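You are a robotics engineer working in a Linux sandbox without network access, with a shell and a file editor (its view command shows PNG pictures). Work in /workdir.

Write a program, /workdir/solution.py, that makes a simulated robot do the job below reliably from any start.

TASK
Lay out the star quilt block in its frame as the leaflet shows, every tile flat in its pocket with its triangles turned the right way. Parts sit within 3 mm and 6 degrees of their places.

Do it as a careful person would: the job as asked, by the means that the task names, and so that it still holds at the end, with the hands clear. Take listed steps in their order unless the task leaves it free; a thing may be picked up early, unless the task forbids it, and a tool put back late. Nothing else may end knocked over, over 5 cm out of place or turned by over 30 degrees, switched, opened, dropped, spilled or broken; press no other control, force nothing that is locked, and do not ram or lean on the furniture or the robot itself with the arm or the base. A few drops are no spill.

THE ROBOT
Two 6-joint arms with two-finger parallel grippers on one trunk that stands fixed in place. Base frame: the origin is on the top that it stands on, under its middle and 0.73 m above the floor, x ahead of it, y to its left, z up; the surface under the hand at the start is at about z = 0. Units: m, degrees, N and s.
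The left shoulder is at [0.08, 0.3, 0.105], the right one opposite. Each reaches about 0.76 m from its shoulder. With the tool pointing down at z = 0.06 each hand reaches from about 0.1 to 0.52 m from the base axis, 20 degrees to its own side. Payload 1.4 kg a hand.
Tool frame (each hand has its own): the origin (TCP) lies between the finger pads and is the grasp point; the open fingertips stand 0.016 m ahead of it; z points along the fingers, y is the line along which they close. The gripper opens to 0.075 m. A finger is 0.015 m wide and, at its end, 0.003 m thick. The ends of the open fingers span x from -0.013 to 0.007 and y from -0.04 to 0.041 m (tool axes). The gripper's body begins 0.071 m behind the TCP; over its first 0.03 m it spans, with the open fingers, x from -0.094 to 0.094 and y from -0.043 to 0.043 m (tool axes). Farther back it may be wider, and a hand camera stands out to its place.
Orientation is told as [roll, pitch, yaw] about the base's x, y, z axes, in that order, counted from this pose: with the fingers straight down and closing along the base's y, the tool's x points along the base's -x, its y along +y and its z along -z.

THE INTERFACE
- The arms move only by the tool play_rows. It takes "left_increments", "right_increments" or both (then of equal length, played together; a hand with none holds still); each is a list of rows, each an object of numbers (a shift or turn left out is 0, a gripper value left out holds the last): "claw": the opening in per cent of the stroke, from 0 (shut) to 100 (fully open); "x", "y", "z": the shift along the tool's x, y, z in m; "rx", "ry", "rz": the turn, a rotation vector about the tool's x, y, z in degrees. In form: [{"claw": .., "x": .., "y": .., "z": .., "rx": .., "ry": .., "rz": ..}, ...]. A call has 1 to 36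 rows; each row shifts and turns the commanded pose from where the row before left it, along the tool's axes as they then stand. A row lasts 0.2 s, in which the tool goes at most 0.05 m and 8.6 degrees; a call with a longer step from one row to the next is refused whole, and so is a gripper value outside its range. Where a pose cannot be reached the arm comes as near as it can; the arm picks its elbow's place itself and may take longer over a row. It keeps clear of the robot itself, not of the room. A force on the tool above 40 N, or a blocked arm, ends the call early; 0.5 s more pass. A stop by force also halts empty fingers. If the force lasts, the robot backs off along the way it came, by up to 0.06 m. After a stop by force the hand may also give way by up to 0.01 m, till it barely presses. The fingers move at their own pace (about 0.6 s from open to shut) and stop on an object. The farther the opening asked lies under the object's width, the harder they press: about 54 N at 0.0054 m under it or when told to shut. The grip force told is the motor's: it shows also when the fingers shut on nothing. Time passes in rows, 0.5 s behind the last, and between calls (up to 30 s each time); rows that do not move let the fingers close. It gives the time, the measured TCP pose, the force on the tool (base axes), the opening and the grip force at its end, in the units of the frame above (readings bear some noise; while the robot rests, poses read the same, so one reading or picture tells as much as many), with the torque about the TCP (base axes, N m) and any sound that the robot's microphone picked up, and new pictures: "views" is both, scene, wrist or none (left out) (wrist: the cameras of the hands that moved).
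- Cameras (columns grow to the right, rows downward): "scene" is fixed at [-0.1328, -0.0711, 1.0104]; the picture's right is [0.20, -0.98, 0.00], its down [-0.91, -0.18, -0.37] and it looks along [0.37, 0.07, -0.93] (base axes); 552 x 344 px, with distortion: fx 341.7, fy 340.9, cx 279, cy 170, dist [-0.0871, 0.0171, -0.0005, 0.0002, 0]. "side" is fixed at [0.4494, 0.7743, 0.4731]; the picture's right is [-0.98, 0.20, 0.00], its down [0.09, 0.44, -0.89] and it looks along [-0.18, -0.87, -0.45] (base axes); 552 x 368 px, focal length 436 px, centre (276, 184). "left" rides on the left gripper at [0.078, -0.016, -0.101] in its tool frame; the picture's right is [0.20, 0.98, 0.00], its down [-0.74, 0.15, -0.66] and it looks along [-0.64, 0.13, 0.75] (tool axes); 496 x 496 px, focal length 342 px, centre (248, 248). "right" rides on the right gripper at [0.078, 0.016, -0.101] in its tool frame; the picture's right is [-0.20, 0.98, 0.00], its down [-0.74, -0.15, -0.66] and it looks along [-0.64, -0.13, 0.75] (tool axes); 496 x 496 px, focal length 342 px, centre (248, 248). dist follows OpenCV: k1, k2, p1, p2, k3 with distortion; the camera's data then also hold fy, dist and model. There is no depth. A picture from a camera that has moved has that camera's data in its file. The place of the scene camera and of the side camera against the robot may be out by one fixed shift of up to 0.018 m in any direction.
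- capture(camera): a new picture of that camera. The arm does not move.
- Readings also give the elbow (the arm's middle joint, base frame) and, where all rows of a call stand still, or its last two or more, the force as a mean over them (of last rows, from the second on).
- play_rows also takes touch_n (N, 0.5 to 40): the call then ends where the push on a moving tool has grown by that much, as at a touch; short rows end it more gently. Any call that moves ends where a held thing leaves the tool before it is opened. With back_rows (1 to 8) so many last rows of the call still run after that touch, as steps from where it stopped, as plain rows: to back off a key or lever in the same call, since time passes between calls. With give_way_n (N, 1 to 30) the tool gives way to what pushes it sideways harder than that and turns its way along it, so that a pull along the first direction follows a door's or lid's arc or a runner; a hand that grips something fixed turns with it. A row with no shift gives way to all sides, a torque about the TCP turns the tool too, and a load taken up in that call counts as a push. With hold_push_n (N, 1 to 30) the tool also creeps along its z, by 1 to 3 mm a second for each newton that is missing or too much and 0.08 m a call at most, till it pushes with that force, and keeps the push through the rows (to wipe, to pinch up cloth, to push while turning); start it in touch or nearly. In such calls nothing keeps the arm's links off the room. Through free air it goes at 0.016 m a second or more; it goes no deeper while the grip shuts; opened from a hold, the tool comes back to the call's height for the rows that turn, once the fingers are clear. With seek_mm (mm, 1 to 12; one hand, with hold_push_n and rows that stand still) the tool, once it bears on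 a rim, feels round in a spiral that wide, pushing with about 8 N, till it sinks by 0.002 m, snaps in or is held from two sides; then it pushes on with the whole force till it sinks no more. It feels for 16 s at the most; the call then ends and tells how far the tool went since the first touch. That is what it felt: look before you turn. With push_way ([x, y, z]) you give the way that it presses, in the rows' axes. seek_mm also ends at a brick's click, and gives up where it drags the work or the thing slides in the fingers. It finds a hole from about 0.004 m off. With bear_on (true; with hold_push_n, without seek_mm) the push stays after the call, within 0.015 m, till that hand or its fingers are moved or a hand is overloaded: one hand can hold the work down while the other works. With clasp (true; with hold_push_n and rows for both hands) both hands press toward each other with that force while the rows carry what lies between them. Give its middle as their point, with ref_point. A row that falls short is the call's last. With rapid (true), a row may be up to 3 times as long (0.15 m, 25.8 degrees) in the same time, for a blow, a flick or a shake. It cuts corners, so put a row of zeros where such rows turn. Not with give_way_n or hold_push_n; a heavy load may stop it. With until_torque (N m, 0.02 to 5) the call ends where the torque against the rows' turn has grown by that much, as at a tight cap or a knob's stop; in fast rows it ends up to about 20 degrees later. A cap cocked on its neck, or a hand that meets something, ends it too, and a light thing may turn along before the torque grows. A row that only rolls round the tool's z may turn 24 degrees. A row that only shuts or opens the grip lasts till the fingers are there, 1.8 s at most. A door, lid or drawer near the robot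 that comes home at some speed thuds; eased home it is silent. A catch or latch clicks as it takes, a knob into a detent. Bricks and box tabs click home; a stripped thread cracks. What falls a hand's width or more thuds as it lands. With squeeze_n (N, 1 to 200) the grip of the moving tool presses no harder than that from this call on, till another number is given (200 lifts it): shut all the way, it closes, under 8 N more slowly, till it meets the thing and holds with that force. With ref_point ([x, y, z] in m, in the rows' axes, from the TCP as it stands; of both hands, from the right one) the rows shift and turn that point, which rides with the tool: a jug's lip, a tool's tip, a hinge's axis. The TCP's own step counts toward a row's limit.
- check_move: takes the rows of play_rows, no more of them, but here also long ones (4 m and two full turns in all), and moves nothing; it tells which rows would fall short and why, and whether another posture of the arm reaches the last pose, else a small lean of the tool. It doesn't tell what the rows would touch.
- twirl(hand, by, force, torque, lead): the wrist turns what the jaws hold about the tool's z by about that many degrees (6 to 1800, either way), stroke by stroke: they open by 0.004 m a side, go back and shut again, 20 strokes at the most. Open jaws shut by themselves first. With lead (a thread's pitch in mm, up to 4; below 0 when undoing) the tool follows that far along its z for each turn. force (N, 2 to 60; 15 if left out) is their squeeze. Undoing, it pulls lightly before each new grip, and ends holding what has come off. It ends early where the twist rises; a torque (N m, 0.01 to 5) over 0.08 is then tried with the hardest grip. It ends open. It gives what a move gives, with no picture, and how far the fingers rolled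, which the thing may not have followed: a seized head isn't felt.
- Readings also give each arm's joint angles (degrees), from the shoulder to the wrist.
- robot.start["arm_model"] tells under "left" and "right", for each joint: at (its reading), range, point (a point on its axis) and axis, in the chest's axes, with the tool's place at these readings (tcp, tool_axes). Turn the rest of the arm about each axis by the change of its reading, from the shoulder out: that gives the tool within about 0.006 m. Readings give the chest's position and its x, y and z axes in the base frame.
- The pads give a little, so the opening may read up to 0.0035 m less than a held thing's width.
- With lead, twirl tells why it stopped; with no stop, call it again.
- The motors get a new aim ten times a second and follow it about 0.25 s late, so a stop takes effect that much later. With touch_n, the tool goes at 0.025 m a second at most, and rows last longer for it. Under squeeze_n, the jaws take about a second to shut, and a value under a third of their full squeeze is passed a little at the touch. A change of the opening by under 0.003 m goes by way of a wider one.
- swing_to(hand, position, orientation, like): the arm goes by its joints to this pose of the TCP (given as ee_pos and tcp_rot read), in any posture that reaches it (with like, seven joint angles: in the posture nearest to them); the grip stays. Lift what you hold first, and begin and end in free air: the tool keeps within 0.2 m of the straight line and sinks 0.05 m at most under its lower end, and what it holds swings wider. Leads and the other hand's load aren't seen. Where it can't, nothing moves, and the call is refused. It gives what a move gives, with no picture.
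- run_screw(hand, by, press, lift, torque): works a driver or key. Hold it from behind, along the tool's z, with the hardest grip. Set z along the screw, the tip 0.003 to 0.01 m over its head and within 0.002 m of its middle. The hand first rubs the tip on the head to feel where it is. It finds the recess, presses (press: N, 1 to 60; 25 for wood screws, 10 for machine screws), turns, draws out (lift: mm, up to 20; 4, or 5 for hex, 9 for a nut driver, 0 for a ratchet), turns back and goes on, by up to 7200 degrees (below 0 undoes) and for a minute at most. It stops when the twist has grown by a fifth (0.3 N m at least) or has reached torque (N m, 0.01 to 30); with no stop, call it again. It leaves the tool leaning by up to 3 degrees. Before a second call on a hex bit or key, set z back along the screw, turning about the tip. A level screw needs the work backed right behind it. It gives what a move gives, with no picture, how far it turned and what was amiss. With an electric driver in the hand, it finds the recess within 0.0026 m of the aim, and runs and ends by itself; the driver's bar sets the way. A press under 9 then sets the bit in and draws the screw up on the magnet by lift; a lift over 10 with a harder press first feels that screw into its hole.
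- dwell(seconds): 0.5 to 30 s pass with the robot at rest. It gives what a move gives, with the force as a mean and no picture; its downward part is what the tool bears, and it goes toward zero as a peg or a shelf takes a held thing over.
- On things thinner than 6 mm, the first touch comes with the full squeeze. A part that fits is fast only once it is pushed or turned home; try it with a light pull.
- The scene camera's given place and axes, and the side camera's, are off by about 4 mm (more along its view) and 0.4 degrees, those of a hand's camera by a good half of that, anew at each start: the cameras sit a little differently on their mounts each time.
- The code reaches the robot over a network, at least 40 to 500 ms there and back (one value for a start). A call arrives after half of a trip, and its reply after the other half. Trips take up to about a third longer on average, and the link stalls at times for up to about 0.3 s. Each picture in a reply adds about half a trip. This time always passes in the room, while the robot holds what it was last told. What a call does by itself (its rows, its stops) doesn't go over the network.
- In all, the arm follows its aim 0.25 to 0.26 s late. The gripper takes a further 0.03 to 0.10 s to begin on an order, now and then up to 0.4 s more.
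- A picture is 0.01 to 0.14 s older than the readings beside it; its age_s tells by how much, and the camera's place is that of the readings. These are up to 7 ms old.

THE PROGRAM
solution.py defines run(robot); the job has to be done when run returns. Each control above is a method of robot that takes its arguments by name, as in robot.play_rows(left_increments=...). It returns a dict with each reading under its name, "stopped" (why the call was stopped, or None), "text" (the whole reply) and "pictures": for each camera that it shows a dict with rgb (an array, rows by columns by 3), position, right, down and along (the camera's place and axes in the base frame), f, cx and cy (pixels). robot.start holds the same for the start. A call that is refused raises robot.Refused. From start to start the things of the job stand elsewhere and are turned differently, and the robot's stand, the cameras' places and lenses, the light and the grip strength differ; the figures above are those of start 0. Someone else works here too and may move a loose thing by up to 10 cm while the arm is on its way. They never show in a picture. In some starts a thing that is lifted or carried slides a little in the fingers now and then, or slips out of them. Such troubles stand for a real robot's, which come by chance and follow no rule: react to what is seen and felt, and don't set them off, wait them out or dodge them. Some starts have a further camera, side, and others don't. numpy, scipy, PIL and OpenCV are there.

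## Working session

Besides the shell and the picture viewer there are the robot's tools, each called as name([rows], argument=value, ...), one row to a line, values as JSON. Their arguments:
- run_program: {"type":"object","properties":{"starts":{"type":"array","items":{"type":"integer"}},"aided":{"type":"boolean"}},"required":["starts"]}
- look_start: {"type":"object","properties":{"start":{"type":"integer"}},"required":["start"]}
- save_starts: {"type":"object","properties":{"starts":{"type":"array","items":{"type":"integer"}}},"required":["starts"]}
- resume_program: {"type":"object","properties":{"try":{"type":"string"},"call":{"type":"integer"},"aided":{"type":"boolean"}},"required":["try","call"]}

Start 0 reads:
clock: 0.0
left_ee_pos: [0.3974, 0.2962, 0.1125]
left_tcp_rot: [-0.3, 1.0, 0.0]
left_ft_force: [0.2, -0.8, -0.6]
left_torque: [0.02, 0.04, 0.0]
left_width: 0.075
left_finger_force: 0.0
left_joint angles: [0.4, 25.5, 0.0, 76.3, 79.2, 89.7, 0.4]
left_elbow: [0.1941, 0.299, 0.343]
right_ee_pos: [0.3989, -0.2969, 0.1192]
right_tcp_rot: [0.3, 1.6, -0.1]
right_ft_force: [0.5, -0.6, 1.0]
right_torque: [-0.03, 0.0, -0.05]
right_width: 0.075
right_finger_force: 0.1
right_joint angles: [0.3, 26.5, 0.0, 73.4, 81.7, 89.7, 0.4]
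right_elbow: [0.1978, -0.2989, 0.3409]
chest position: [-0.0, -0.0001, 0.1049]
chest axes: [[1.0, 0.0, 0.0], [0.0, 1.0, 0.0], [0.0, 0.0, 1.0]]
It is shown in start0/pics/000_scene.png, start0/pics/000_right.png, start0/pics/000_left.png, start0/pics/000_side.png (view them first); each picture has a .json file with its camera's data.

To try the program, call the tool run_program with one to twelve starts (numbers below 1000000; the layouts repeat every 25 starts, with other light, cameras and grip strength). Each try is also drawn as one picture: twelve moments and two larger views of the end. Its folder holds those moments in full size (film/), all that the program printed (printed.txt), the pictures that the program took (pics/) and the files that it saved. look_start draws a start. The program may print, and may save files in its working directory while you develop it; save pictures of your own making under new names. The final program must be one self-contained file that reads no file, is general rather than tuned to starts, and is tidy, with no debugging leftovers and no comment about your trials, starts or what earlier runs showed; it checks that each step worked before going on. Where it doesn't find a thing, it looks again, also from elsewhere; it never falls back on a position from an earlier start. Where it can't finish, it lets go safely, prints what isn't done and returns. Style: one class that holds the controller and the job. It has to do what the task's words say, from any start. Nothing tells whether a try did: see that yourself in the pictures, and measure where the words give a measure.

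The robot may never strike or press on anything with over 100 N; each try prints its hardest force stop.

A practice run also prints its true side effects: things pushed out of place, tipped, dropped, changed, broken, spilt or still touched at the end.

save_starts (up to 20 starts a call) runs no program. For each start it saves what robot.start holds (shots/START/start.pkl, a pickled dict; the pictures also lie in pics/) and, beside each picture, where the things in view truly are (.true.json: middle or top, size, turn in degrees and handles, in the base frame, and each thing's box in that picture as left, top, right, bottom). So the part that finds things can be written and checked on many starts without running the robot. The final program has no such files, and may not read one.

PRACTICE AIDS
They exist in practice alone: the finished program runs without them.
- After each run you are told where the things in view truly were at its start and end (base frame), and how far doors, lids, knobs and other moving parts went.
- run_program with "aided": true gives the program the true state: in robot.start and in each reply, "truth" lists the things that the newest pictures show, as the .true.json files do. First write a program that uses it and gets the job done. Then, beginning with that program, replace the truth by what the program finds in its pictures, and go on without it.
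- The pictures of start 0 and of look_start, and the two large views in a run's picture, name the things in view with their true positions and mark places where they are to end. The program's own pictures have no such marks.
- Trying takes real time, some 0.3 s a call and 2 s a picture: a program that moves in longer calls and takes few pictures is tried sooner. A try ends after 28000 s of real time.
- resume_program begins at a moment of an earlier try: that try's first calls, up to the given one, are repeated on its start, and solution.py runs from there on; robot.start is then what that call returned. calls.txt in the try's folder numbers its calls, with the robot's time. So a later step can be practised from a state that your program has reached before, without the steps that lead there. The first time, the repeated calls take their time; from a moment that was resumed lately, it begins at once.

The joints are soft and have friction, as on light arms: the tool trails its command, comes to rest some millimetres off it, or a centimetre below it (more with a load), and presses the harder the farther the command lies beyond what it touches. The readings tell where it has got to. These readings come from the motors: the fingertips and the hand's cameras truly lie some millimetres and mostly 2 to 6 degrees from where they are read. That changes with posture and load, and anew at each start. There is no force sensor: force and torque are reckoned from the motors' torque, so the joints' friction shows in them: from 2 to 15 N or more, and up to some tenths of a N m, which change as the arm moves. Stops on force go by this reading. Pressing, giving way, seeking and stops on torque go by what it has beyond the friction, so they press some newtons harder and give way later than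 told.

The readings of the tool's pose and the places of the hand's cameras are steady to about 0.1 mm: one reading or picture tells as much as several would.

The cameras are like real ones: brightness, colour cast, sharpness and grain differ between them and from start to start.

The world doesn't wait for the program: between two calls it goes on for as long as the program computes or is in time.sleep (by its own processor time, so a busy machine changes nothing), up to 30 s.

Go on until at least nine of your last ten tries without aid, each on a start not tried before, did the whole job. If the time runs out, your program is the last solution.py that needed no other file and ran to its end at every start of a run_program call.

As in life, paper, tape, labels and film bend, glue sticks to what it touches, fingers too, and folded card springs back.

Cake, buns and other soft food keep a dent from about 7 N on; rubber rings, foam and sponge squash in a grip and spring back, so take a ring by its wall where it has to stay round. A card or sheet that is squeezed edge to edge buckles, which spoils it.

```bash
cd /workdir; ls -laR . | head -60; nproc; free -g; python3 -c "import numpy, scipy, cv2, PIL; print(numpy.__version__, scipy.__version__, cv2.__version__, PIL.__version__)"; python3 --version
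```

```text
.:
total 16
drwxr-xr-x  4 agent agent 4096 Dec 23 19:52 .
drwxr-xr-x 22 root  root  4096 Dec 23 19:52 ..
drwxr-xr-x  2 agent agent 4096 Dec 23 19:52 pics
drwxr-xr-x  3 agent agent 4096 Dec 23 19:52 start0

./pics:
total 8
drwxr-xr-x 2 agent agent 4096 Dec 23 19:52 .
drwxr-xr-x 4 agent agent 4096 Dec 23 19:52 ..

./start0:
total 12
drwxr-xr-x 3 agent agent 4096 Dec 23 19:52 .
drwxr-xr-x 4 agent agent 4096 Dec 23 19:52 ..
drwxr-xr-x 2 agent agent 4096 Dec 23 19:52 pics

./start0/pics:
total 1340
drwxr-xr-x 2 agent agent   4096 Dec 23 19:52 .
drwxr-xr-x 3 agent agent   4096 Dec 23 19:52 ..
-rw-r--r-- 1 agent agent    198 Jan  1  1970 000_left.json
-rw-r--r-- 1 agent agent 332370 Jan  1  1970 000_left.png
-rw-r--r-- 1 agent agent    199 Jan  1  1970 000_right.json
-rw-r--r-- 1 agent agent 342655 Jan  1  1970 000_right.png
-rw-r--r-- 1 agent agent    278 Jan  1  1970 000_scene.json
-rw-r--r-- 1 agent agent 301607 Jan  1  1970 000_scene.png
-rw-r--r-- 1 agent agent    198 Jan  1  1970 000_side.json
-rw-r--r-- 1 agent agent 360790 Jan  1  1970 000_side.png
2
               total        used        free      shared  buff/cache   available
Mem:               3           0           3           0           0           3
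Swap:              0           0           0
2.3.5 1.16.1 4.12.0 12.3.0
Python 3.13.15
```

View /workdir/start0/pics/000_scene.png

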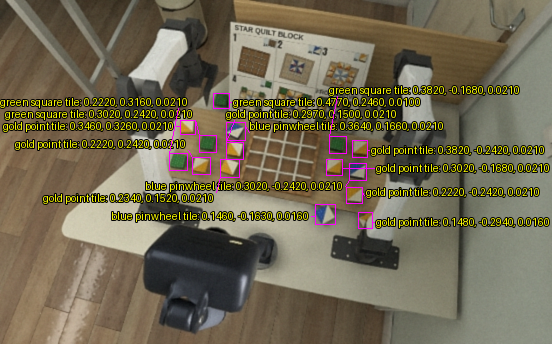

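View /workdir/start0/pics/000_right.png

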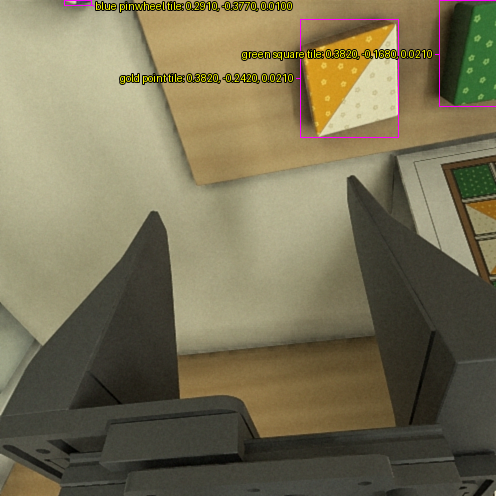

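View /workdir/start0/pics/000_left.png

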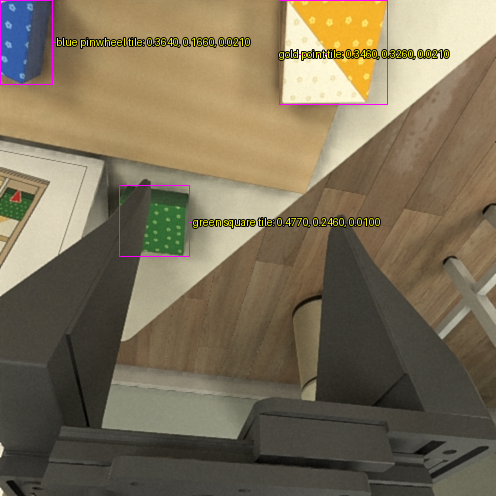

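View /workdir/start0/pics/000_side.png

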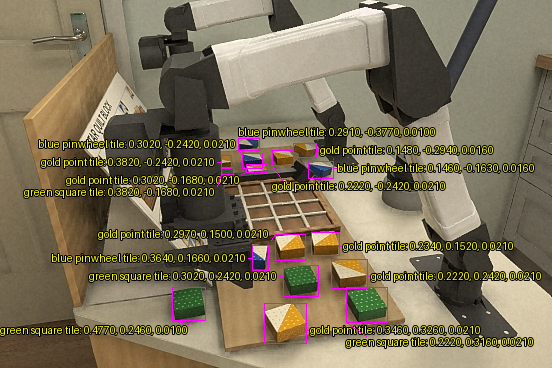

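save_starts(starts=[0,1,2,3,4,5,6,7,8,9,10,11,12,13,14,15,16,17,18,19])

```text
shots/0: start.pkl, pics/000_scene.true.json, pics/000_right.true.json, pics/000_left.true.json, pics/000_side.true.json
shots/1: start.pkl, pics/000_scene.true.json, pics/000_right.true.json, pics/000_left.true.json, pics/000_side.true.json
shots/2: start.pkl, pics/000_scene.true.json, pics/000_right.true.json, pics/000_left.true.json, pics/000_side.true.json
shots/3: start.pkl, pics/000_scene.true.json, pics/000_right.true.json, pics/000_left.true.json, pics/000_side.true.json
shots/4: start.pkl, pics/000_scene.true.json, pics/000_right.true.json, pics/000_left.true.json, pics/000_side.true.json
shots/5: start.pkl, pics/000_scene.true.json, pics/000_right.true.json, pics/000_left.true.json, pics/000_side.true.json
shots/6: start.pkl, pics/000_scene.true.json, pics/000_right.true.json, pics/000_left.true.json, pics/000_side.true.json
shots/7: start.pkl, pics/000_scene.true.json, pics/000_right.true.json, pics/000_left.true.json, pics/000_side.true.json
shots/8: start.pkl, pics/000_scene.true.json, pics/000_right.true.json, pics/000_left.true.json, pics/000_side.true.json
shots/9: start.pkl, pics/000_scene.true.json, pics/000_right.true.json, pics/000_left.true.json, pics/000_side.true.json
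shots/10: start.pkl, pics/000_scene.true.json, pics/000_right.true.json, pics/000_left.true.json, pics/000_side.true.json
shots/11: start.pkl, pics/000_scene.true.json, pics/000_right.true.json, pics/000_left.true.json, pics/000_side.true.json
shots/12: start.pkl, pics/000_scene.true.json, pics/000_right.true.json, pics/000_left.true.json, pics/000_side.true.json
shots/13: start.pkl, pics/000_scene.true.json, pics/000_right.true.json, pics/000_left.true.json, pics/000_side.true.json
shots/14: start.pkl, pics/000_scene.true.json, pics/000_right.true.json, pics/000_left.true.json, pics/000_side.true.json
shots/15: start.pkl, pics/000_scene.true.json, pics/000_right.true.json, pics/000_left.true.json, pics/000_side.true.json
shots/16: start.pkl, pics/000_scene.true.json, pics/000_right.true.json, pics/000_left.true.json, pics/000_side.true.json
shots/17: start.pkl, pics/000_scene.true.json, pics/000_right.true.json, pics/000_left.true.json, pics/000_side.true.json
shots/18: start.pkl, pics/000_scene.true.json, pics/000_right.true.json, pics/000_left.true.json, pics/000_side.true.json
shots/19: start.pkl, pics/000_scene.true.json, pics/000_right.true.json, pics/000_left.true.json, pics/000_side.true.json
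```

```bash
cd /workdir; cat start0/pics/*.json; ls -R shots | head -40
```

```text
{"position": [0.3208, 0.2815, 0.214], "right": [-0.2027, 0.9792, -0.0012], "down": [0.7503, 0.1561, 0.6424], "along": [0.6293, 0.1293, -0.7664], "f": 341.9, "cx": 248.0, "cy": 248.0, "age_s": 0.029}{"position": [0.3235, -0.2809, 0.2216], "right": [0.2044, 0.9789, 0.0001], "down": [0.7566, -0.158, 0.6345], "along": [0.6211, -0.1297, -0.7729], "f": 341.9, "cx": 248.0, "cy": 248.0, "age_s": 0.051}{"position": [-0.1328, -0.0711, 1.0104], "right": [0.197, -0.9804, 0.0], "down": [-0.9091, -0.1827, -0.3744], "along": [0.3671, 0.0738, -0.9273], "f": 341.7, "cx": 279.0, "cy": 170.0, "fy": 340.9, "dist": [-0.0871, 0.0171, -0.0005, 0.0002, 0], "model": "radial", "age_s": 0.027}{"position": [0.4494, 0.7743, 0.4731], "right": [-0.9789, 0.2044, 0.0], "down": [0.0917, 0.4391, -0.8937], "along": [-0.1827, -0.8749, -0.4486], "f": 435.7, "cx": 276.0, "cy": 184.0, "age_s": 0.028}shots:
0
1
10
11
12
13
14
15
16
17
18
19
2
3
4
5
6
7
8
9

shots/0:
pics
start.pkl

shots/0/pics:
000_left.json
000_left.png
000_left.true.json
000_right.json
000_right.png
000_right.true.json
000_scene.json
000_scene.png
000_scene.true.json
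000_side.json
000_side.png
000_side.true.json
```

save_starts(starts=[20,21,22,23,24])

```text
shots/20: start.pkl, pics/000_scene.true.json, pics/000_right.true.json, pics/000_left.true.json, pics/000_side.true.json
shots/21: start.pkl, pics/000_scene.true.json, pics/000_right.true.json, pics/000_left.true.json, pics/000_side.true.json
shots/22: start.pkl, pics/000_scene.true.json, pics/000_right.true.json, pics/000_left.true.json, pics/000_side.true.json
shots/23: start.pkl, pics/000_scene.true.json, pics/000_right.true.json, pics/000_left.true.json, pics/000_side.true.json
shots/24: start.pkl, pics/000_scene.true.json, pics/000_right.true.json, pics/000_left.true.json, pics/000_side.true.json
```

```bash
cd /workdir; cat shots/0/pics/000_scene.true.json; echo; python3 -c "
import pickle
d=pickle.load(open('shots/0/start.pkl','rb'))
for k,v in d.items():
    if k=='pictures':
        for c,p in v.items():
            print(c,{kk:(vv.shape if kk=='rgb' else vv) for kk,vv in p.items()})
    else: print(k,':',v)
"
```

```text
{"time_s": 0.0, "things": [{"name": "blue pinwheel tile", "centre": [0.146, -0.163, 0.016], "size": [0.044, 0.044, 0.02], "yaw": -140.0, "tilt": 12, "foot_top_z": [0.0, 0.032], "box": [315, 204, 335, 224]}, {"name": "blue pinwheel tile", "centre": [0.302, -0.242, 0.021], "size": [0.044, 0.044, 0.02], "yaw": -180.0, "tilt": 0, "foot_top_z": [0.011, 0.031], "box": [349, 163, 366, 180]}, {"name": "blue pinwheel tile", "centre": [0.291, -0.377, 0.01], "size": [0.044, 0.044, 0.02], "yaw": -32.0, "tilt": 0, "foot_top_z": [0.0, 0.02]}, {"name": "blue pinwheel tile", "centre": [0.364, 0.166, 0.021], "size": [0.044, 0.044, 0.02], "yaw": 164.0, "tilt": 0, "foot_top_z": [0.011, 0.031], "box": [226, 122, 245, 140]}, {"name": "gold point tile", "centre": [0.222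, 0.242, 0.021], "size": [0.044, 0.044, 0.02], "yaw": 0.0, "tilt": 0, "foot_top_z": [0.011, 0.031], "box": [192, 157, 210, 174]}, {"name": "gold point tile", "centre": [0.382, -0.242, 0.021], "size": [0.044, 0.044, 0.02], "yaw": 4.0, "tilt": 0, "foot_top_z": [0.011, 0.031], "box": [352, 140, 367, 157]}, {"name": "gold point tile", "centre": [0.234, 0.152, 0.021], "size": [0.044, 0.044, 0.02], "yaw": -99.0, "tilt": 0, "foot_top_z": [0.011, 0.031], "box": [220, 159, 239, 177]}, {"name": "gold point tile", "centre": [0.302, -0.168, 0.021], "size": [0.044, 0.044, 0.02], "yaw": 2.0, "tilt": 0, "foot_top_z": [0.011, 0.031], "box": [326, 159, 342, 175]}, {"name": "gold point tile", "centre": [0.148, -0.294, 0.016], "size": [0.044, 0.044, 0.02], "yaw": 125.0, "tilt": 12, "foot_top_z": [0.0, 0.032], "box": [358, 212, 372, 228]}, {"name": "gold point tile", "centre": [0.222, -0.242, 0.021], "size": [0.044, 0.044, 0.02], "yaw": -176.0, "tilt": 0, "foot_top_z": [0.011, 0.031], "box": [346, 187, 362, 203]}, {"name": "gold point tile", "centre": [0.346, 0.326, 0.021], "size": [0.044, 0.044, 0.02], "yaw": -77.0, "tilt": 0, "foot_top_z": [0.011, 0.031], "box": [180, 120, 195, 134]}, {"name": "gold point tile", "centre": [0.297, 0.15, 0.021], "size": [0.044, 0.044, 0.02], "yaw": -90.0, "tilt": 0, "foot_top_z": [0.011, 0.031], "box": [226, 142, 243, 159]}, {"name": "green square tile", "centre": [0.477, 0.246, 0.01], "size": [0.044, 0.044, 0.02], "yaw": 3.0, "tilt": 0, "foot_top_z": [0.0, 0.02], "box": [213, 93, 229, 108]}, {"name": "green square tile", "centre": [0.382, -0.168, 0.021], "size": [0.044, 0.044, 0.02], "yaw": 177.0, "tilt": 0, "foot_top_z": [0.011, 0.031], "box": [329, 136, 346, 153]}, {"name": "green square tile", "centre": [0.302, 0.242, 0.021], "size": [0.044, 0.044, 0.02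], "yaw": -178.0, "tilt": 0, "foot_top_z": [0.011, 0.031], "box": [199, 135, 216, 152]}, {"name": "green square tile", "centre": [0.222, 0.316, 0.021], "size": [0.044, 0.044, 0.02], "yaw": -177.0, "tilt": 0, "foot_top_z": [0.011, 0.031], "box": [169, 153, 187, 170]}]}
stopped : None
text : clock: 0.0
left_ee_pos: [0.3974, 0.2962, 0.1125]
left_tcp_rot: [-0.3, 1.0, 0.0]
left_ft_force: [0.2, -0.8, -0.6]
left_torque: [0.02, 0.04, 0.0]
left_width: 0.075
left_finger_force: 0.0
left_joint angles: [0.4, 25.5, 0.0, 76.3, 79.2, 89.7, 0.4]
left_elbow: [0.1941, 0.299, 0.343]
right_ee_pos: [0.3989, -0.2969, 0.1192]
right_tcp_rot: [0.3, 1.6, -0.1]
right_ft_force: [0.5, -0.6, 1.0]
right_torque: [-0.03, 0.0, -0.05]
right_width: 0.075
right_finger_force: 0.1
right_joint angles: [0.3, 26.5, 0.0, 73.4, 81.7, 89.7, 0.4]
right_elbow: [0.1978, -0.2989, 0.3409]
chest position: [-0.0, -0.0001, 0.1049]
chest axes: [[1.0, 0.0, 0.0], [0.0, 1.0, 0.0], [0.0, 0.0, 1.0]]
clock : 0.0
left_ee_pos : [0.3974, 0.2962, 0.1125]
left_tcp_rot : [-0.3, 1.0, 0.0]
left_ft_force : [0.2, -0.8, -0.6]
left_torque : [0.02, 0.04, 0.0]
left_width : 0.075
left_finger_force : 0.0
left_joint angles : [0.4, 25.5, 0.0, 76.3, 79.2, 89.7, 0.4]
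left_elbow : [0.1941, 0.299, 0.343]
right_ee_pos : [0.3989, -0.2969, 0.1192]
right_tcp_rot : [0.3, 1.6, -0.1]
right_ft_force : [0.5, -0.6, 1.0]
right_torque : [-0.03, 0.0, -0.05]
right_width : 0.075
right_finger_force : 0.1
right_joint angles : [0.3, 26.5, 0.0, 73.4, 81.7, 89.7, 0.4]
right_elbow : [0.1978, -0.2989, 0.3409]
chest position : [-0.0, -0.0001, 0.1049]
chest axes : [[1.0, 0.0, 0.0], [0.0, 1.0, 0.0], [0.0, 0.0, 1.0]]
scene {'position': array([-0.1328, -0.0711,  1.0104]), 'right': array([ 0.197 , -0.9804,  0.    ]), 'down': array([-0.9091, -0.1827, -0.3744]), 'along': array([ 0.3671,  0.0738, -0.9273]), 'f': 341.7, 'cx': 279.0, 'cy': 170.0, 'fy': 340.9, 'dist': array([-0.0871,  0.0171, -0.0005,  0.0002,  0.    ]), 'model': 'radial', 'age_s': 0.027, 'rgb': (344, 552, 3)}
right {'position': array([ 0.3235, -0.2809,  0.2216]), 'right': array([2.044e-01, 9.789e-01, 1.000e-04]), 'down': array([ 0.7566, -0.158 ,  0.6345]), 'along': array([ 0.6211, -0.1297, -0.7729]), 'f': 341.9, 'cx': 248.0, 'cy': 248.0, 'age_s': 0.051, 'rgb': (496, 496, 3)}
left {'position': array([0.3208, 0.2815, 0.214 ]), 'right': array([-0.2027,  0.9792, -0.0012]), 'down': array([0.7503, 0.1561, 0.6424]), 'along': array([ 0.6293,  0.1293, -0.7664]), 'f': 341.9, 'cx': 248.0, 'cy': 248.0, 'age_s': 0.029, 'rgb': (496, 496, 3)}
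side {'position': array([0.4494, 0.7743, 0.4731]), 'right': array([-0.9789,  0.2044,  0.    ]), 'down': array([ 0.0917,  0.4391, -0.8937]), 'along': array([-0.1827, -0.8749, -0.4486]), 'f': 435.7, 'cx': 276.0, 'cy': 184.0, 'age_s': 0.028, 'rgb': (368, 552, 3)}
arm_model : {'left': {'at': [0.43, 25.48, 0.0, 76.33, 79.21, 89.67, 0.4], 'range': [[-148.0, 173.0], [-88.0, 118.0], [0.0, 0.0], [2.0, 175.0], [-88.0, 88.0], [2.0, 178.0], [-118.0, 118.0]], 'point': [[0.06, 0.3, -0.0409], [0.08, 0.2998, 0.0], [0.08, 0.2998, 0.0], [0.1936, 0.299, 0.2384], [0.4456, 0.2971, 0.247], [0.4838, 0.2968, 0.1723], [0.4437, 0.2969, 0.1377]], 'axis': [[0.0, 0.0, -1.0], [0.0076, 1.0, 0.0], [0.0, 0.0, 0.0], [0.0076, 1.0, 0.0], [0.0076, 1.0, 0.0], [0.9998, -0.0076, -0.0178], [0.0178, 0.0056, 0.9998]], 'slides': [False, False, False, False, False, False, False], 'tcp': [0.3974, 0.2962, 0.0075], 'tool_axes': [[-0.9998, 0.0006, 0.0178], [0.0005, 1.0, -0.0056], [-0.0178, -0.0056, -0.9998]]}, 'right': {'at': [0.35, 26.54, 0.0, 73.42, 81.66, 89.68, 0.42], 'range': [[-148.0, 173.0], [-88.0, 118.0], [0.0, 0.0], [2.0, 175.0], [-88.0, 88.0], [2.0, 178.0], [-118.0, 118.0]], 'point': [[0.06, -0.3, -0.0409], [0.08, -0.2999, 0.0], [0.08, -0.2999, 0.0], [0.1979, -0.2991, 0.2362], [0.4496, -0.2976, 0.2529], [0.487, -0.2974, 0.1779], [0.4465, -0.2975, 0.1437]], 'axis': [[0.0, 0.0, 1.0], [-0.0061, 1.0, 0.0], [0.0, 0.0, 0.0], [-0.0061, 1.0, 0.0], [-0.0061, 1.0, 0.0], [-0.9996, -0.0061, 0.0282], [-0.0282, 0.0053, -0.9996]], 'slides': [False, False, False, False, False, False, False], 'tcp': [0.3989, -0.2967, 0.014], 'tool_axes': [[-0.9996, 0.0013, 0.0282], [0.0015, 1.0, 0.0053], [-0.0282, 0.0053, -0.9996]]}}
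```

```bash
cd /workdir; mkdir -p dev view; cat > dev/mont.py <<'E'
import cv2, numpy as np, sys
def mont(files, cols, out, scale=1.0, labels=None):
    ims=[cv2.imread(f) if isinstance(f,str) else f for f in files]
    ims=[cv2.resize(i,None,fx=scale,fy=scale,interpolation=cv2.INTER_CUBIC if scale>1 else cv2.INTER_AREA) for i in ims]
    h=max(i.shape[0] for i in ims); w=max(i.shape[1] for i in ims)
    rows=(len(ims)+cols-1)//cols
    M=np.zeros((rows*h,cols*w,3),np.uint8)
    for k,i in enumerate(ims):
        r,c=divmod(k,cols); M[r*h:r*h+i.shape[0],c*w:c*w+i.shape[1]]=i
        if labels: cv2.putText(M,str(labels[k]),(c*w+3,r*h+16),0,0.5,(0,0,255),1,cv2.LINE_AA)
    cv2.imwrite(out,M)
E
python3 -c "
import sys; sys.path.insert(0,'dev')
from mont import *
mont(['shots/0/pics/000_scene.png'],1,'view/a.png',3)
mont([f'shots/{i}/pics/000_scene.png' for i in range(1,13)],3,'view/b.png',1,list(range(1,13)))
mont([f'shots/{i}/pics/000_scene.png' for i in range(13,25)],3,'view/c.png',1,list(range(13,25)))
"
```

```text
(no output)
```

View /workdir/view/a.png

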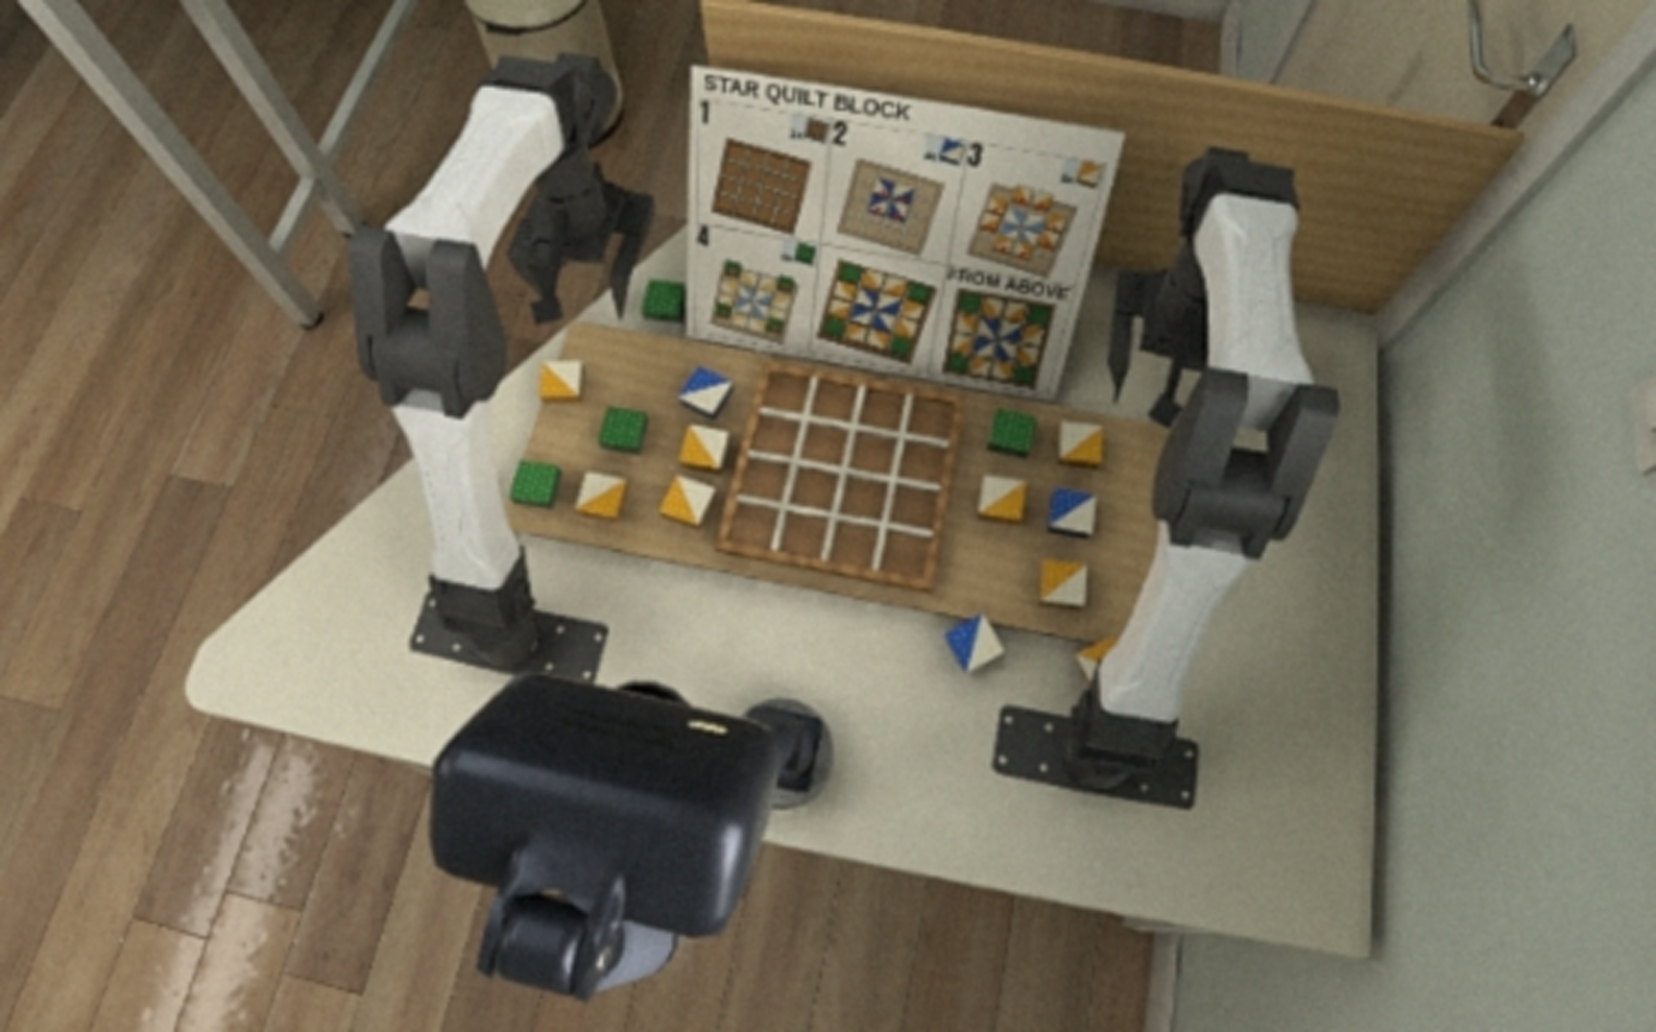

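View /workdir/view/b.png

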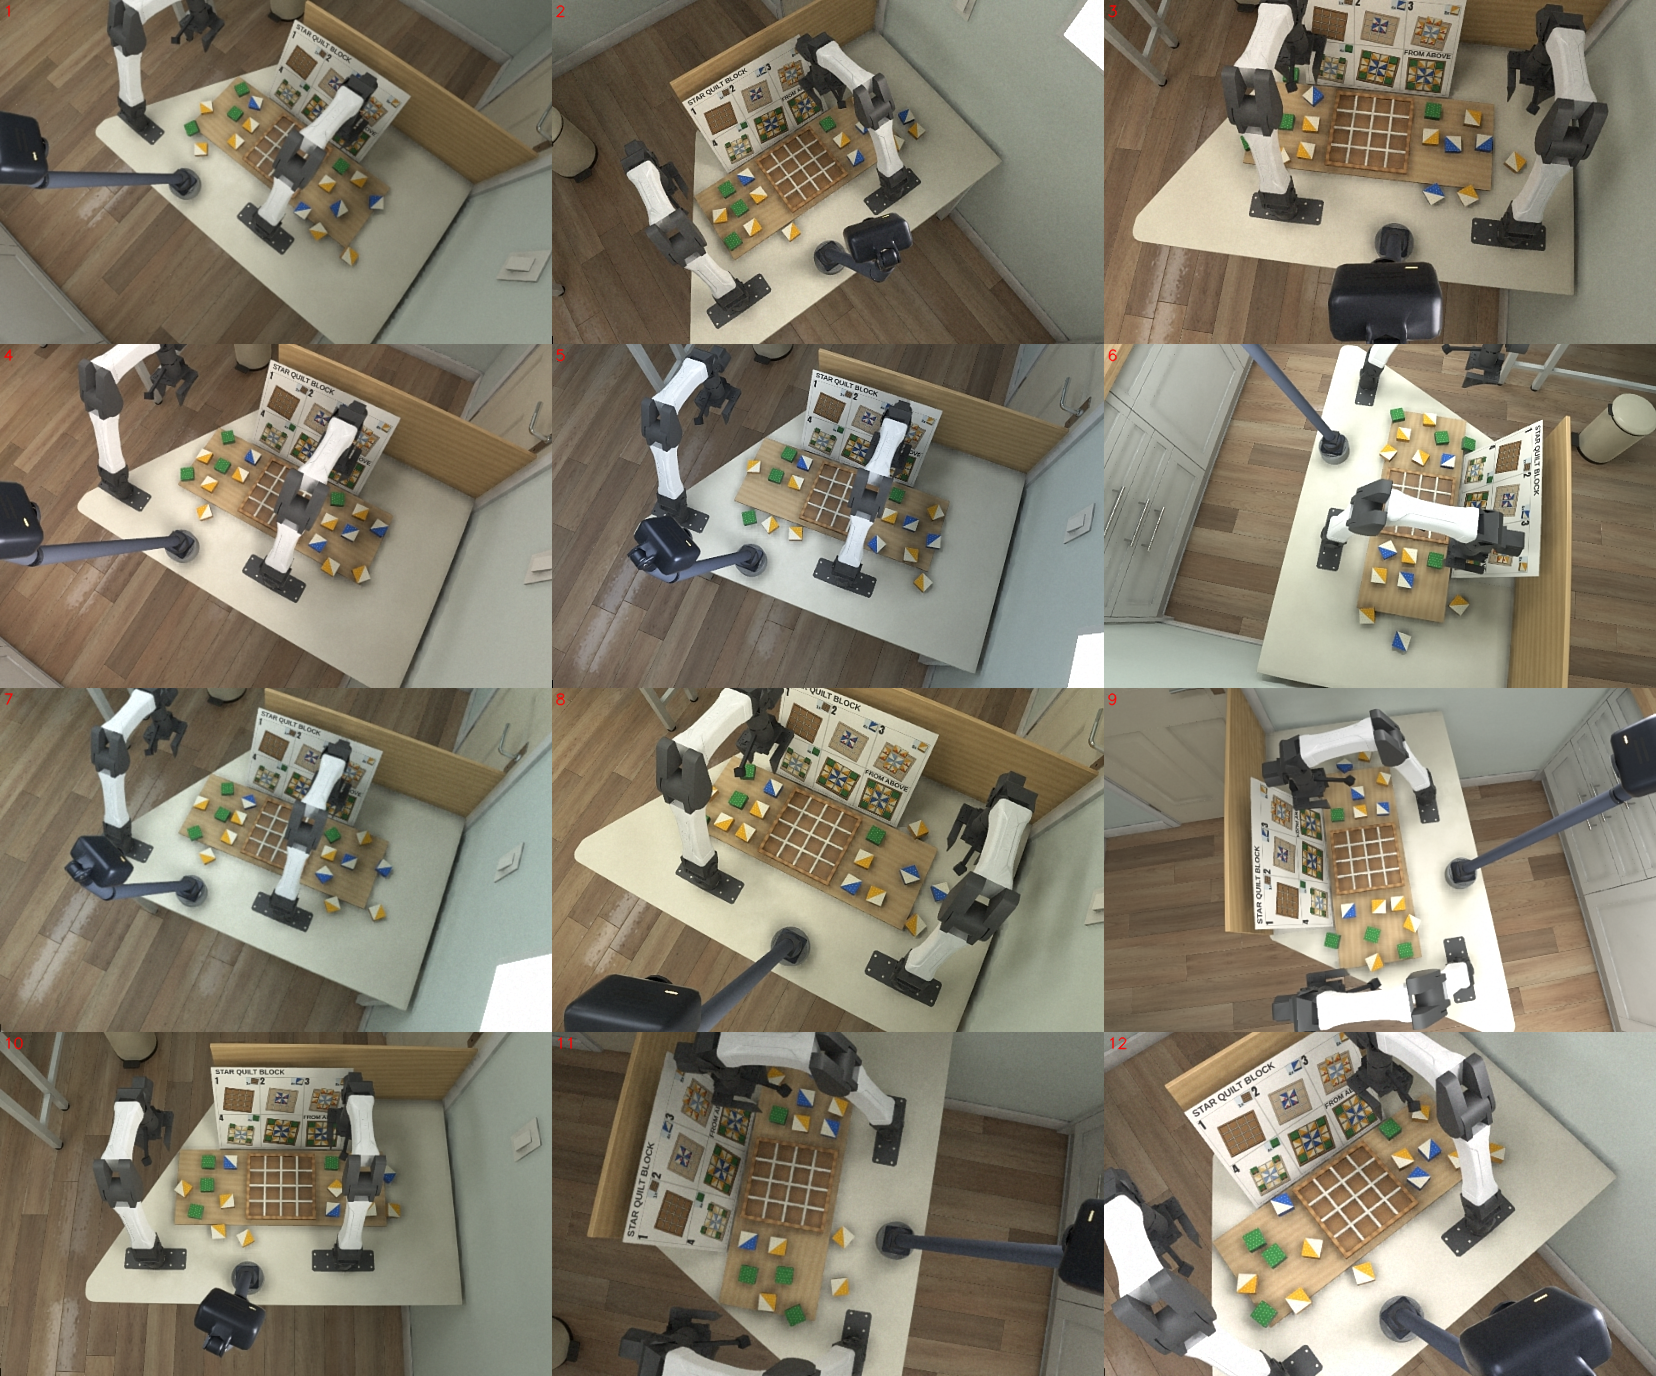

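View /workdir/view/c.png

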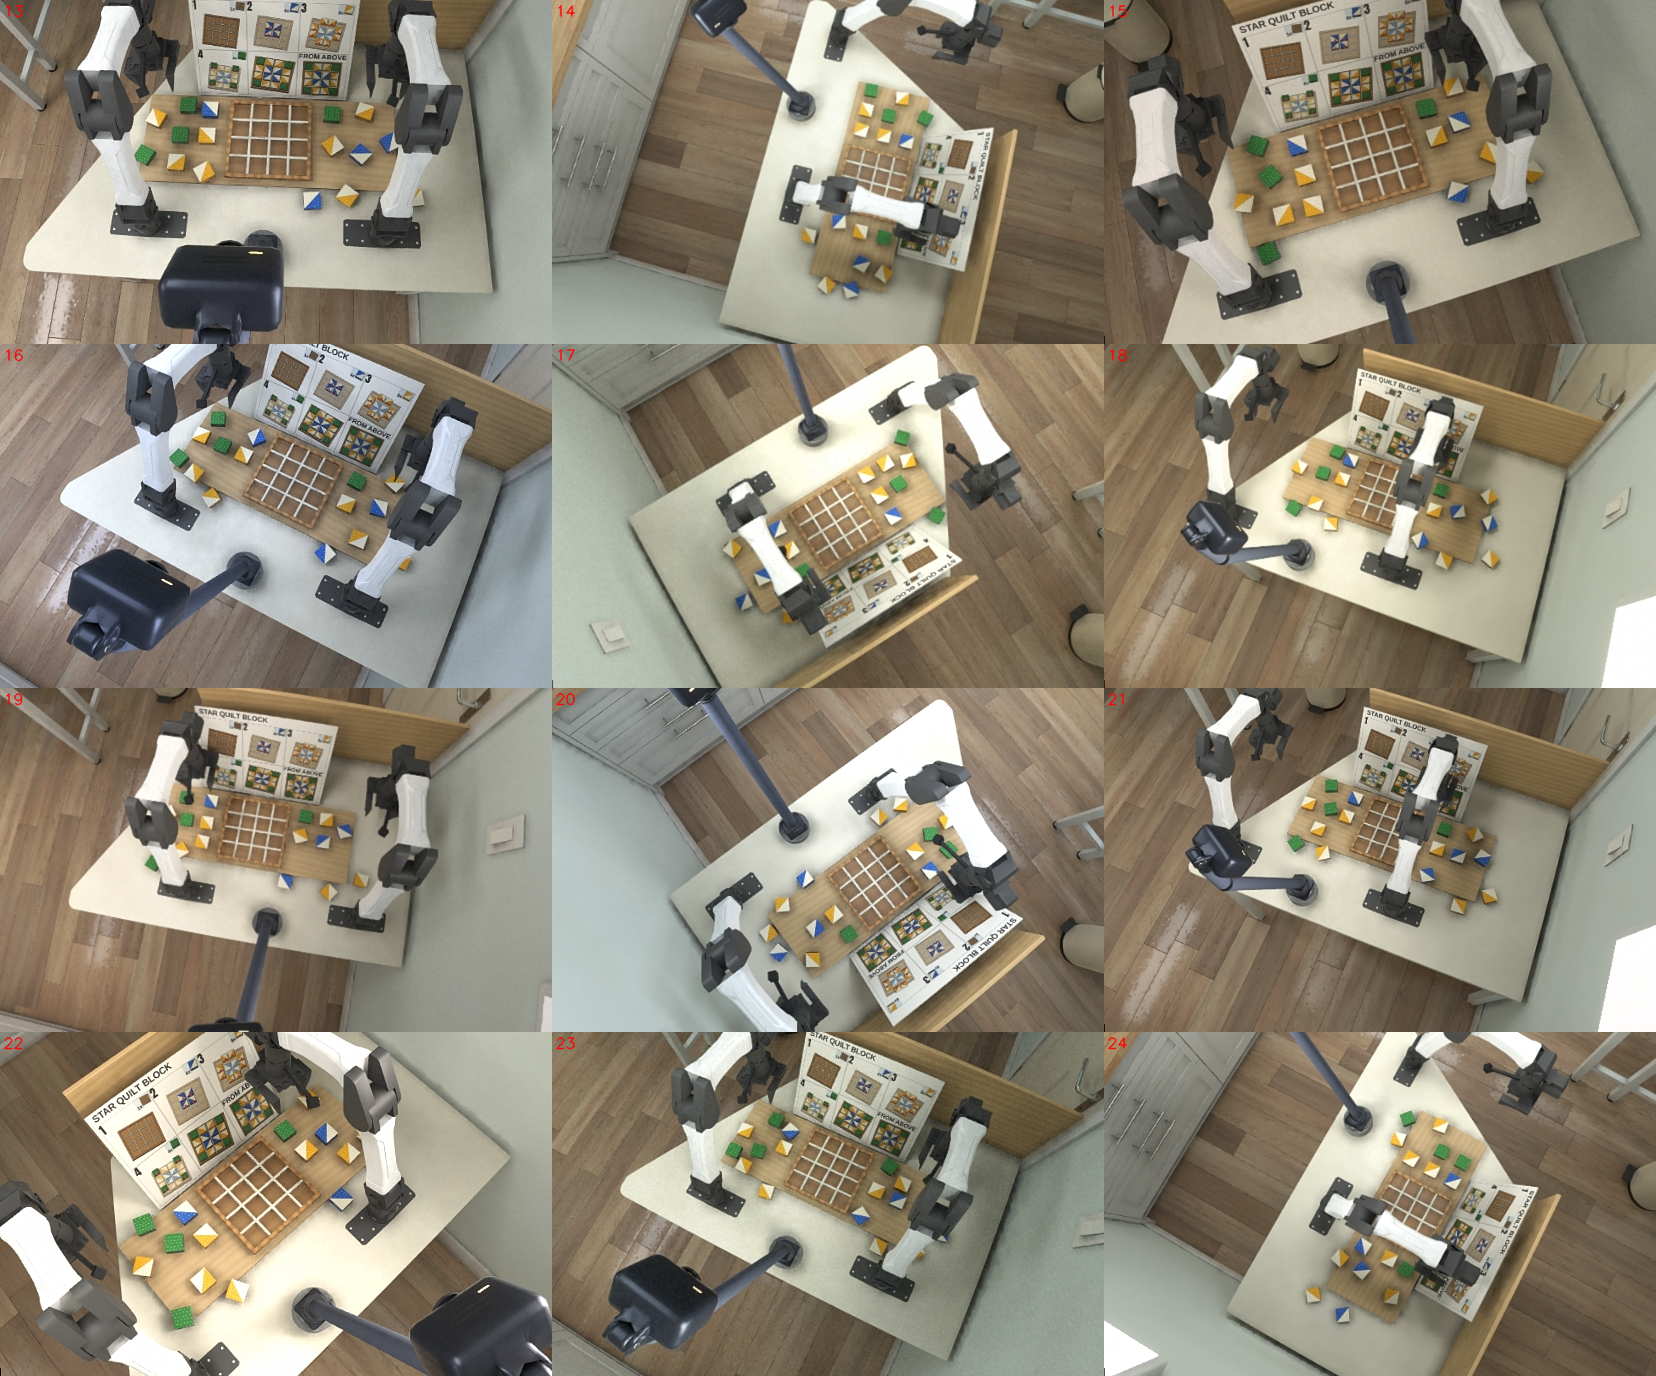

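```bash
cd /workdir; python3 -c "
import json,glob,pickle,numpy as np
names=set()
for s in range(25):
    d=pickle.load(open(f'shots/{s}/start.pkl','rb'))
    th={}
    for f in glob.glob(f'shots/{s}/pics/*.true.json'):
        for t in json.load(open(f))['things']:
            th[(t['name'],tuple(t.get('centre',t.get('top',[]))))]=t
            names.add(t['name'])
    P=np.array([k[1] for k in th])
    print(s,len(th),list(d['pictures']),'x',P[:,0].min(),P[:,0].max(),'y',P[:,1].min(),P[:,1].max(),'tilts',[t['tilt'] for t in th.values() if t['tilt']], 'L',d['left_ee_pos'],'R',d['right_ee_pos'], d['pictures']['scene']['position'], d['pictures']['scene']['f'], d['pictures']['left']['f'])
print(names)
"
```

```text
0 16 ['scene', 'right', 'left', 'side'] x 0.146 0.477 y -0.377 0.326 tilts [12, 12] L [0.3974, 0.2962, 0.1125] R [0.3989, -0.2969, 0.1192] [-0.1328 -0.0711  1.0104] 341.7 341.9
1 16 ['scene', 'right', 'left', 'side'] x 0.126 0.392 y -0.566 0.139 tilts [17, 18, 19] L [0.3981, 0.2957, 0.1126] R [0.3985, -0.2964, 0.1196] [-0.0057 -0.4019  1.0692] 319.6 341.9
2 16 ['scene', 'right', 'left', 'side'] x 0.141 0.39 y -0.514 0.216 tilts [] L [0.3952, 0.2967, 0.1174] R [0.3985, -0.2967, 0.1191] [-0.2059  0.1378  1.3536] 429.0 341.9
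3 16 ['scene', 'right', 'left', 'side'] x 0.144 0.458 y -0.308 0.431 tilts [12, 13] L [0.3971, 0.2962, 0.1121] R [0.3986, -0.2963, 0.1189] [-0.094   0.0067  1.0407] 392.6 341.9
4 16 ['scene', 'right', 'left', 'side'] x 0.132 0.407 y -0.53 0.131 tilts [] L [0.3987, 0.2966, 0.1216] R [0.3979, -0.2962, 0.1256] [-0.0562 -0.3722  1.0416] 327.9 341.9
5 16 ['scene', 'right', 'left', 'side'] x 0.131 0.394 y -0.54 0.128 tilts [] L [0.3974, 0.2963, 0.1124] R [0.399, -0.2963, 0.119] [-0.1971 -0.3493  1.3768] 429.0 341.9
6 16 ['scene', 'right', 'left', 'side'] x 0.182 0.469 y -0.565 0.166 tilts [17, 20] L [0.3972, 0.2962, 0.1182] R [0.3947, -0.2962, 0.125] [ 0.253  -0.5062  1.0243] 328.5 341.9
7 16 ['scene', 'right', 'left', 'side'] x 0.134 0.403 y -0.588 0.116 tilts [18, 12] L [0.3987, 0.2959, 0.1106] R [0.3985, -0.2966, 0.1173] [-0.2288 -0.4096  1.4039] 429.0 341.9
8 16 ['scene', 'right', 'left', 'side'] x 0.193 0.457 y -0.299 0.438 tilts [12, 18] L [0.3962, 0.2962, 0.1167] R [0.3984, -0.2963, 0.1193] [ 0.0085 -0.1204  1.0051] 365.2 341.9
9 16 ['scene', 'right', 'left', 'side'] x 0.188 0.444 y -0.502 0.238 tilts [14, 16, 18] L [0.3991, 0.2962, 0.1085] R [0.3987, -0.2969, 0.1186] [0.2938 0.1779 1.0255] 307.6 341.9
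10 16 ['scene', 'right', 'left', 'side'] x 0.128 0.403 y -0.465 0.219 tilts [18, 16, 17] L [0.397, 0.2965, 0.1091] R [0.3992, -0.2969, 0.116] [-0.1183 -0.0965  1.3726] 429.0 341.9
11 16 ['scene', 'right', 'left', 'side'] x 0.123 0.398 y -0.494 0.237 tilts [] L [0.3968, 0.2958, 0.1072] R [0.399, -0.2961, 0.116] [0.166  0.0357 1.0681] 391.2 341.9
12 16 ['scene', 'right', 'left', 'side'] x 0.137 0.398 y -0.477 0.237 tilts [15] L [0.3977, 0.2968, 0.1126] R [0.3983, -0.2963, 0.1198] [-0.0558  0.0849  1.0148] 429.0 341.9
13 16 ['scene', 'right', 'left', 'side'] x 0.137 0.394 y -0.385 0.332 tilts [14] L [0.3981, 0.2965, 0.1121] R [0.3985, -0.2966, 0.1187] [-0.1315 -0.0506  1.0257] 402.4 341.9
14 16 ['scene', 'right', 'left', 'side'] x 0.139 0.427 y -0.564 0.116 tilts [16, 14] L [0.3975, 0.2963, 0.101] R [0.3984, -0.2967, 0.1189] [ 0.2117 -0.3882  1.4545] 425.5 341.9
15 16 ['scene', 'right', 'left', 'side'] x 0.146 0.417 y -0.425 0.278 tilts [15] L [0.3982, 0.2963, 0.1076] R [0.3993, -0.2963, 0.1163] [ 0.0061 -0.0044  1.0451] 429.0 341.9
16 16 ['scene', 'right', 'left', 'side'] x 0.143 0.427 y -0.377 0.339 tilts [17, 16] L [0.3969, 0.2967, 0.1042] R [0.3998, -0.2966, 0.1167] [-0.0599 -0.1344  1.0241] 361.6 341.9
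17 16 ['scene', 'right', 'left', 'side'] x 0.177 0.475 y -0.479 0.239 tilts [13] L [0.3984, 0.2961, 0.1123] R [0.3985, -0.2959, 0.1189] [ 0.4653 -0.2102  1.3895] 429.0 341.9
18 16 ['scene', 'right', 'left', 'side'] x 0.138 0.415 y -0.596 0.129 tilts [16, 15, 17] L [0.3991, 0.2962, 0.1102] R [0.3991, -0.2961, 0.1182] [-0.2692 -0.3822  1.3923] 429.0 341.9
19 16 ['scene', 'right', 'left', 'side'] x 0.131 0.382 y -0.293 0.431 tilts [] L [0.3983, 0.2959, 0.1123] R [0.3987, -0.2964, 0.1188] [ 0.0967 -0.0252  1.0561] 301.3 341.9
20 16 ['scene', 'right', 'left', 'side'] x 0.139 0.382 y -0.284 0.434 tilts [19, 13, 14] L [0.3941, 0.2965, 0.1147] R [0.3988, -0.2966, 0.1178] [ 0.2453 -0.026   1.0533] 311.9 341.9
21 16 ['scene', 'right', 'left', 'side'] x 0.138 0.399 y -0.583 0.116 tilts [12, 12] L [0.392, 0.2965, 0.1138] R [0.3993, -0.2962, 0.1187] [-0.2859 -0.3952  1.383 ] 429.0 341.9
22 16 ['scene', 'right', 'left', 'side'] x 0.148 0.427 y -0.479 0.231 tilts [14] L [0.3993, 0.2961, 0.1147] R [0.3962, -0.2967, 0.1218] [-0.0174  0.1246  1.0306] 429.0 341.9
23 16 ['scene', 'right', 'left', 'side'] x 0.142 0.396 y -0.411 0.316 tilts [17] L [0.3979, 0.2963, 0.1124] R [0.3988, -0.2963, 0.1188] [-0.0185 -0.1626  1.0433] 326.2 341.9
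24 16 ['scene', 'right', 'left', 'side'] x 0.145 0.382 y -0.596 0.121 tilts [16, 11] L [0.3954, 0.296, 0.1157] R [0.3989, -0.2959, 0.1188] [ 0.2931 -0.3893  1.4605] 429.0 341.9
{'green square tile', 'gold point tile', 'blue pinwheel tile'}
```

look_start(start=13)

```text
clock: 0.0
left_ee_pos: [0.3981, 0.2965, 0.1121]
left_tcp_rot: [-0.3, 0.8, 0.0]
left_ft_force: [0.5, -0.2, 0.3]
left_torque: [-0.01, 0.0, 0.02]
left_width: 0.075
left_finger_force: 0.1
left_joint angles: [0.4, 25.5, 0.0, 76.4, 79.0, 89.6, 0.4]
left_elbow: [0.194, 0.299, 0.3429]
right_ee_pos: [0.3985, -0.2966, 0.1187]
right_tcp_rot: [0.3, 1.8, 0.0]
right_ft_force: [0.2, 0.5, 0.2]
right_torque: [0.03, -0.04, -0.02]
right_width: 0.075
right_finger_force: 0.0
right_joint angles: [0.4, 26.6, 0.0, 73.4, 81.8, 89.7, 0.4]
right_elbow: [0.1979, -0.2989, 0.341]
chest position: [-0.0001, -0.0, 0.105]
chest axes: [[1.0, 0.0, 0.0], [0.0, 1.0, 0.0], [0.0, 0.0, 1.0]]
pictures: runs/003_start13/pics/000_scene.png, runs/003_start13/pics/000_right.png, runs/003_start13/pics/000_left.png, runs/003_start13/pics/000_side.png
```

```bash
cd /workdir; python3 -c "
import sys; sys.path.insert(0,'dev')
from mont import *
mont(['runs/003_start13/pics/000_scene.png','runs/003_start13/pics/000_side.png'],1,'view/a.png',2)
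mont([f'shots/{i}/pics/000_right.png' for i in (1,4,5,6,7,10,14,18,21,24,22,12)],4,'view/b.png',0.85,(1,4,5,6,7,10,14,18,21,24,22,12))
"; ls runs runs/*
```

```text
runs:
003_start13

runs/003_start13:
pics
```

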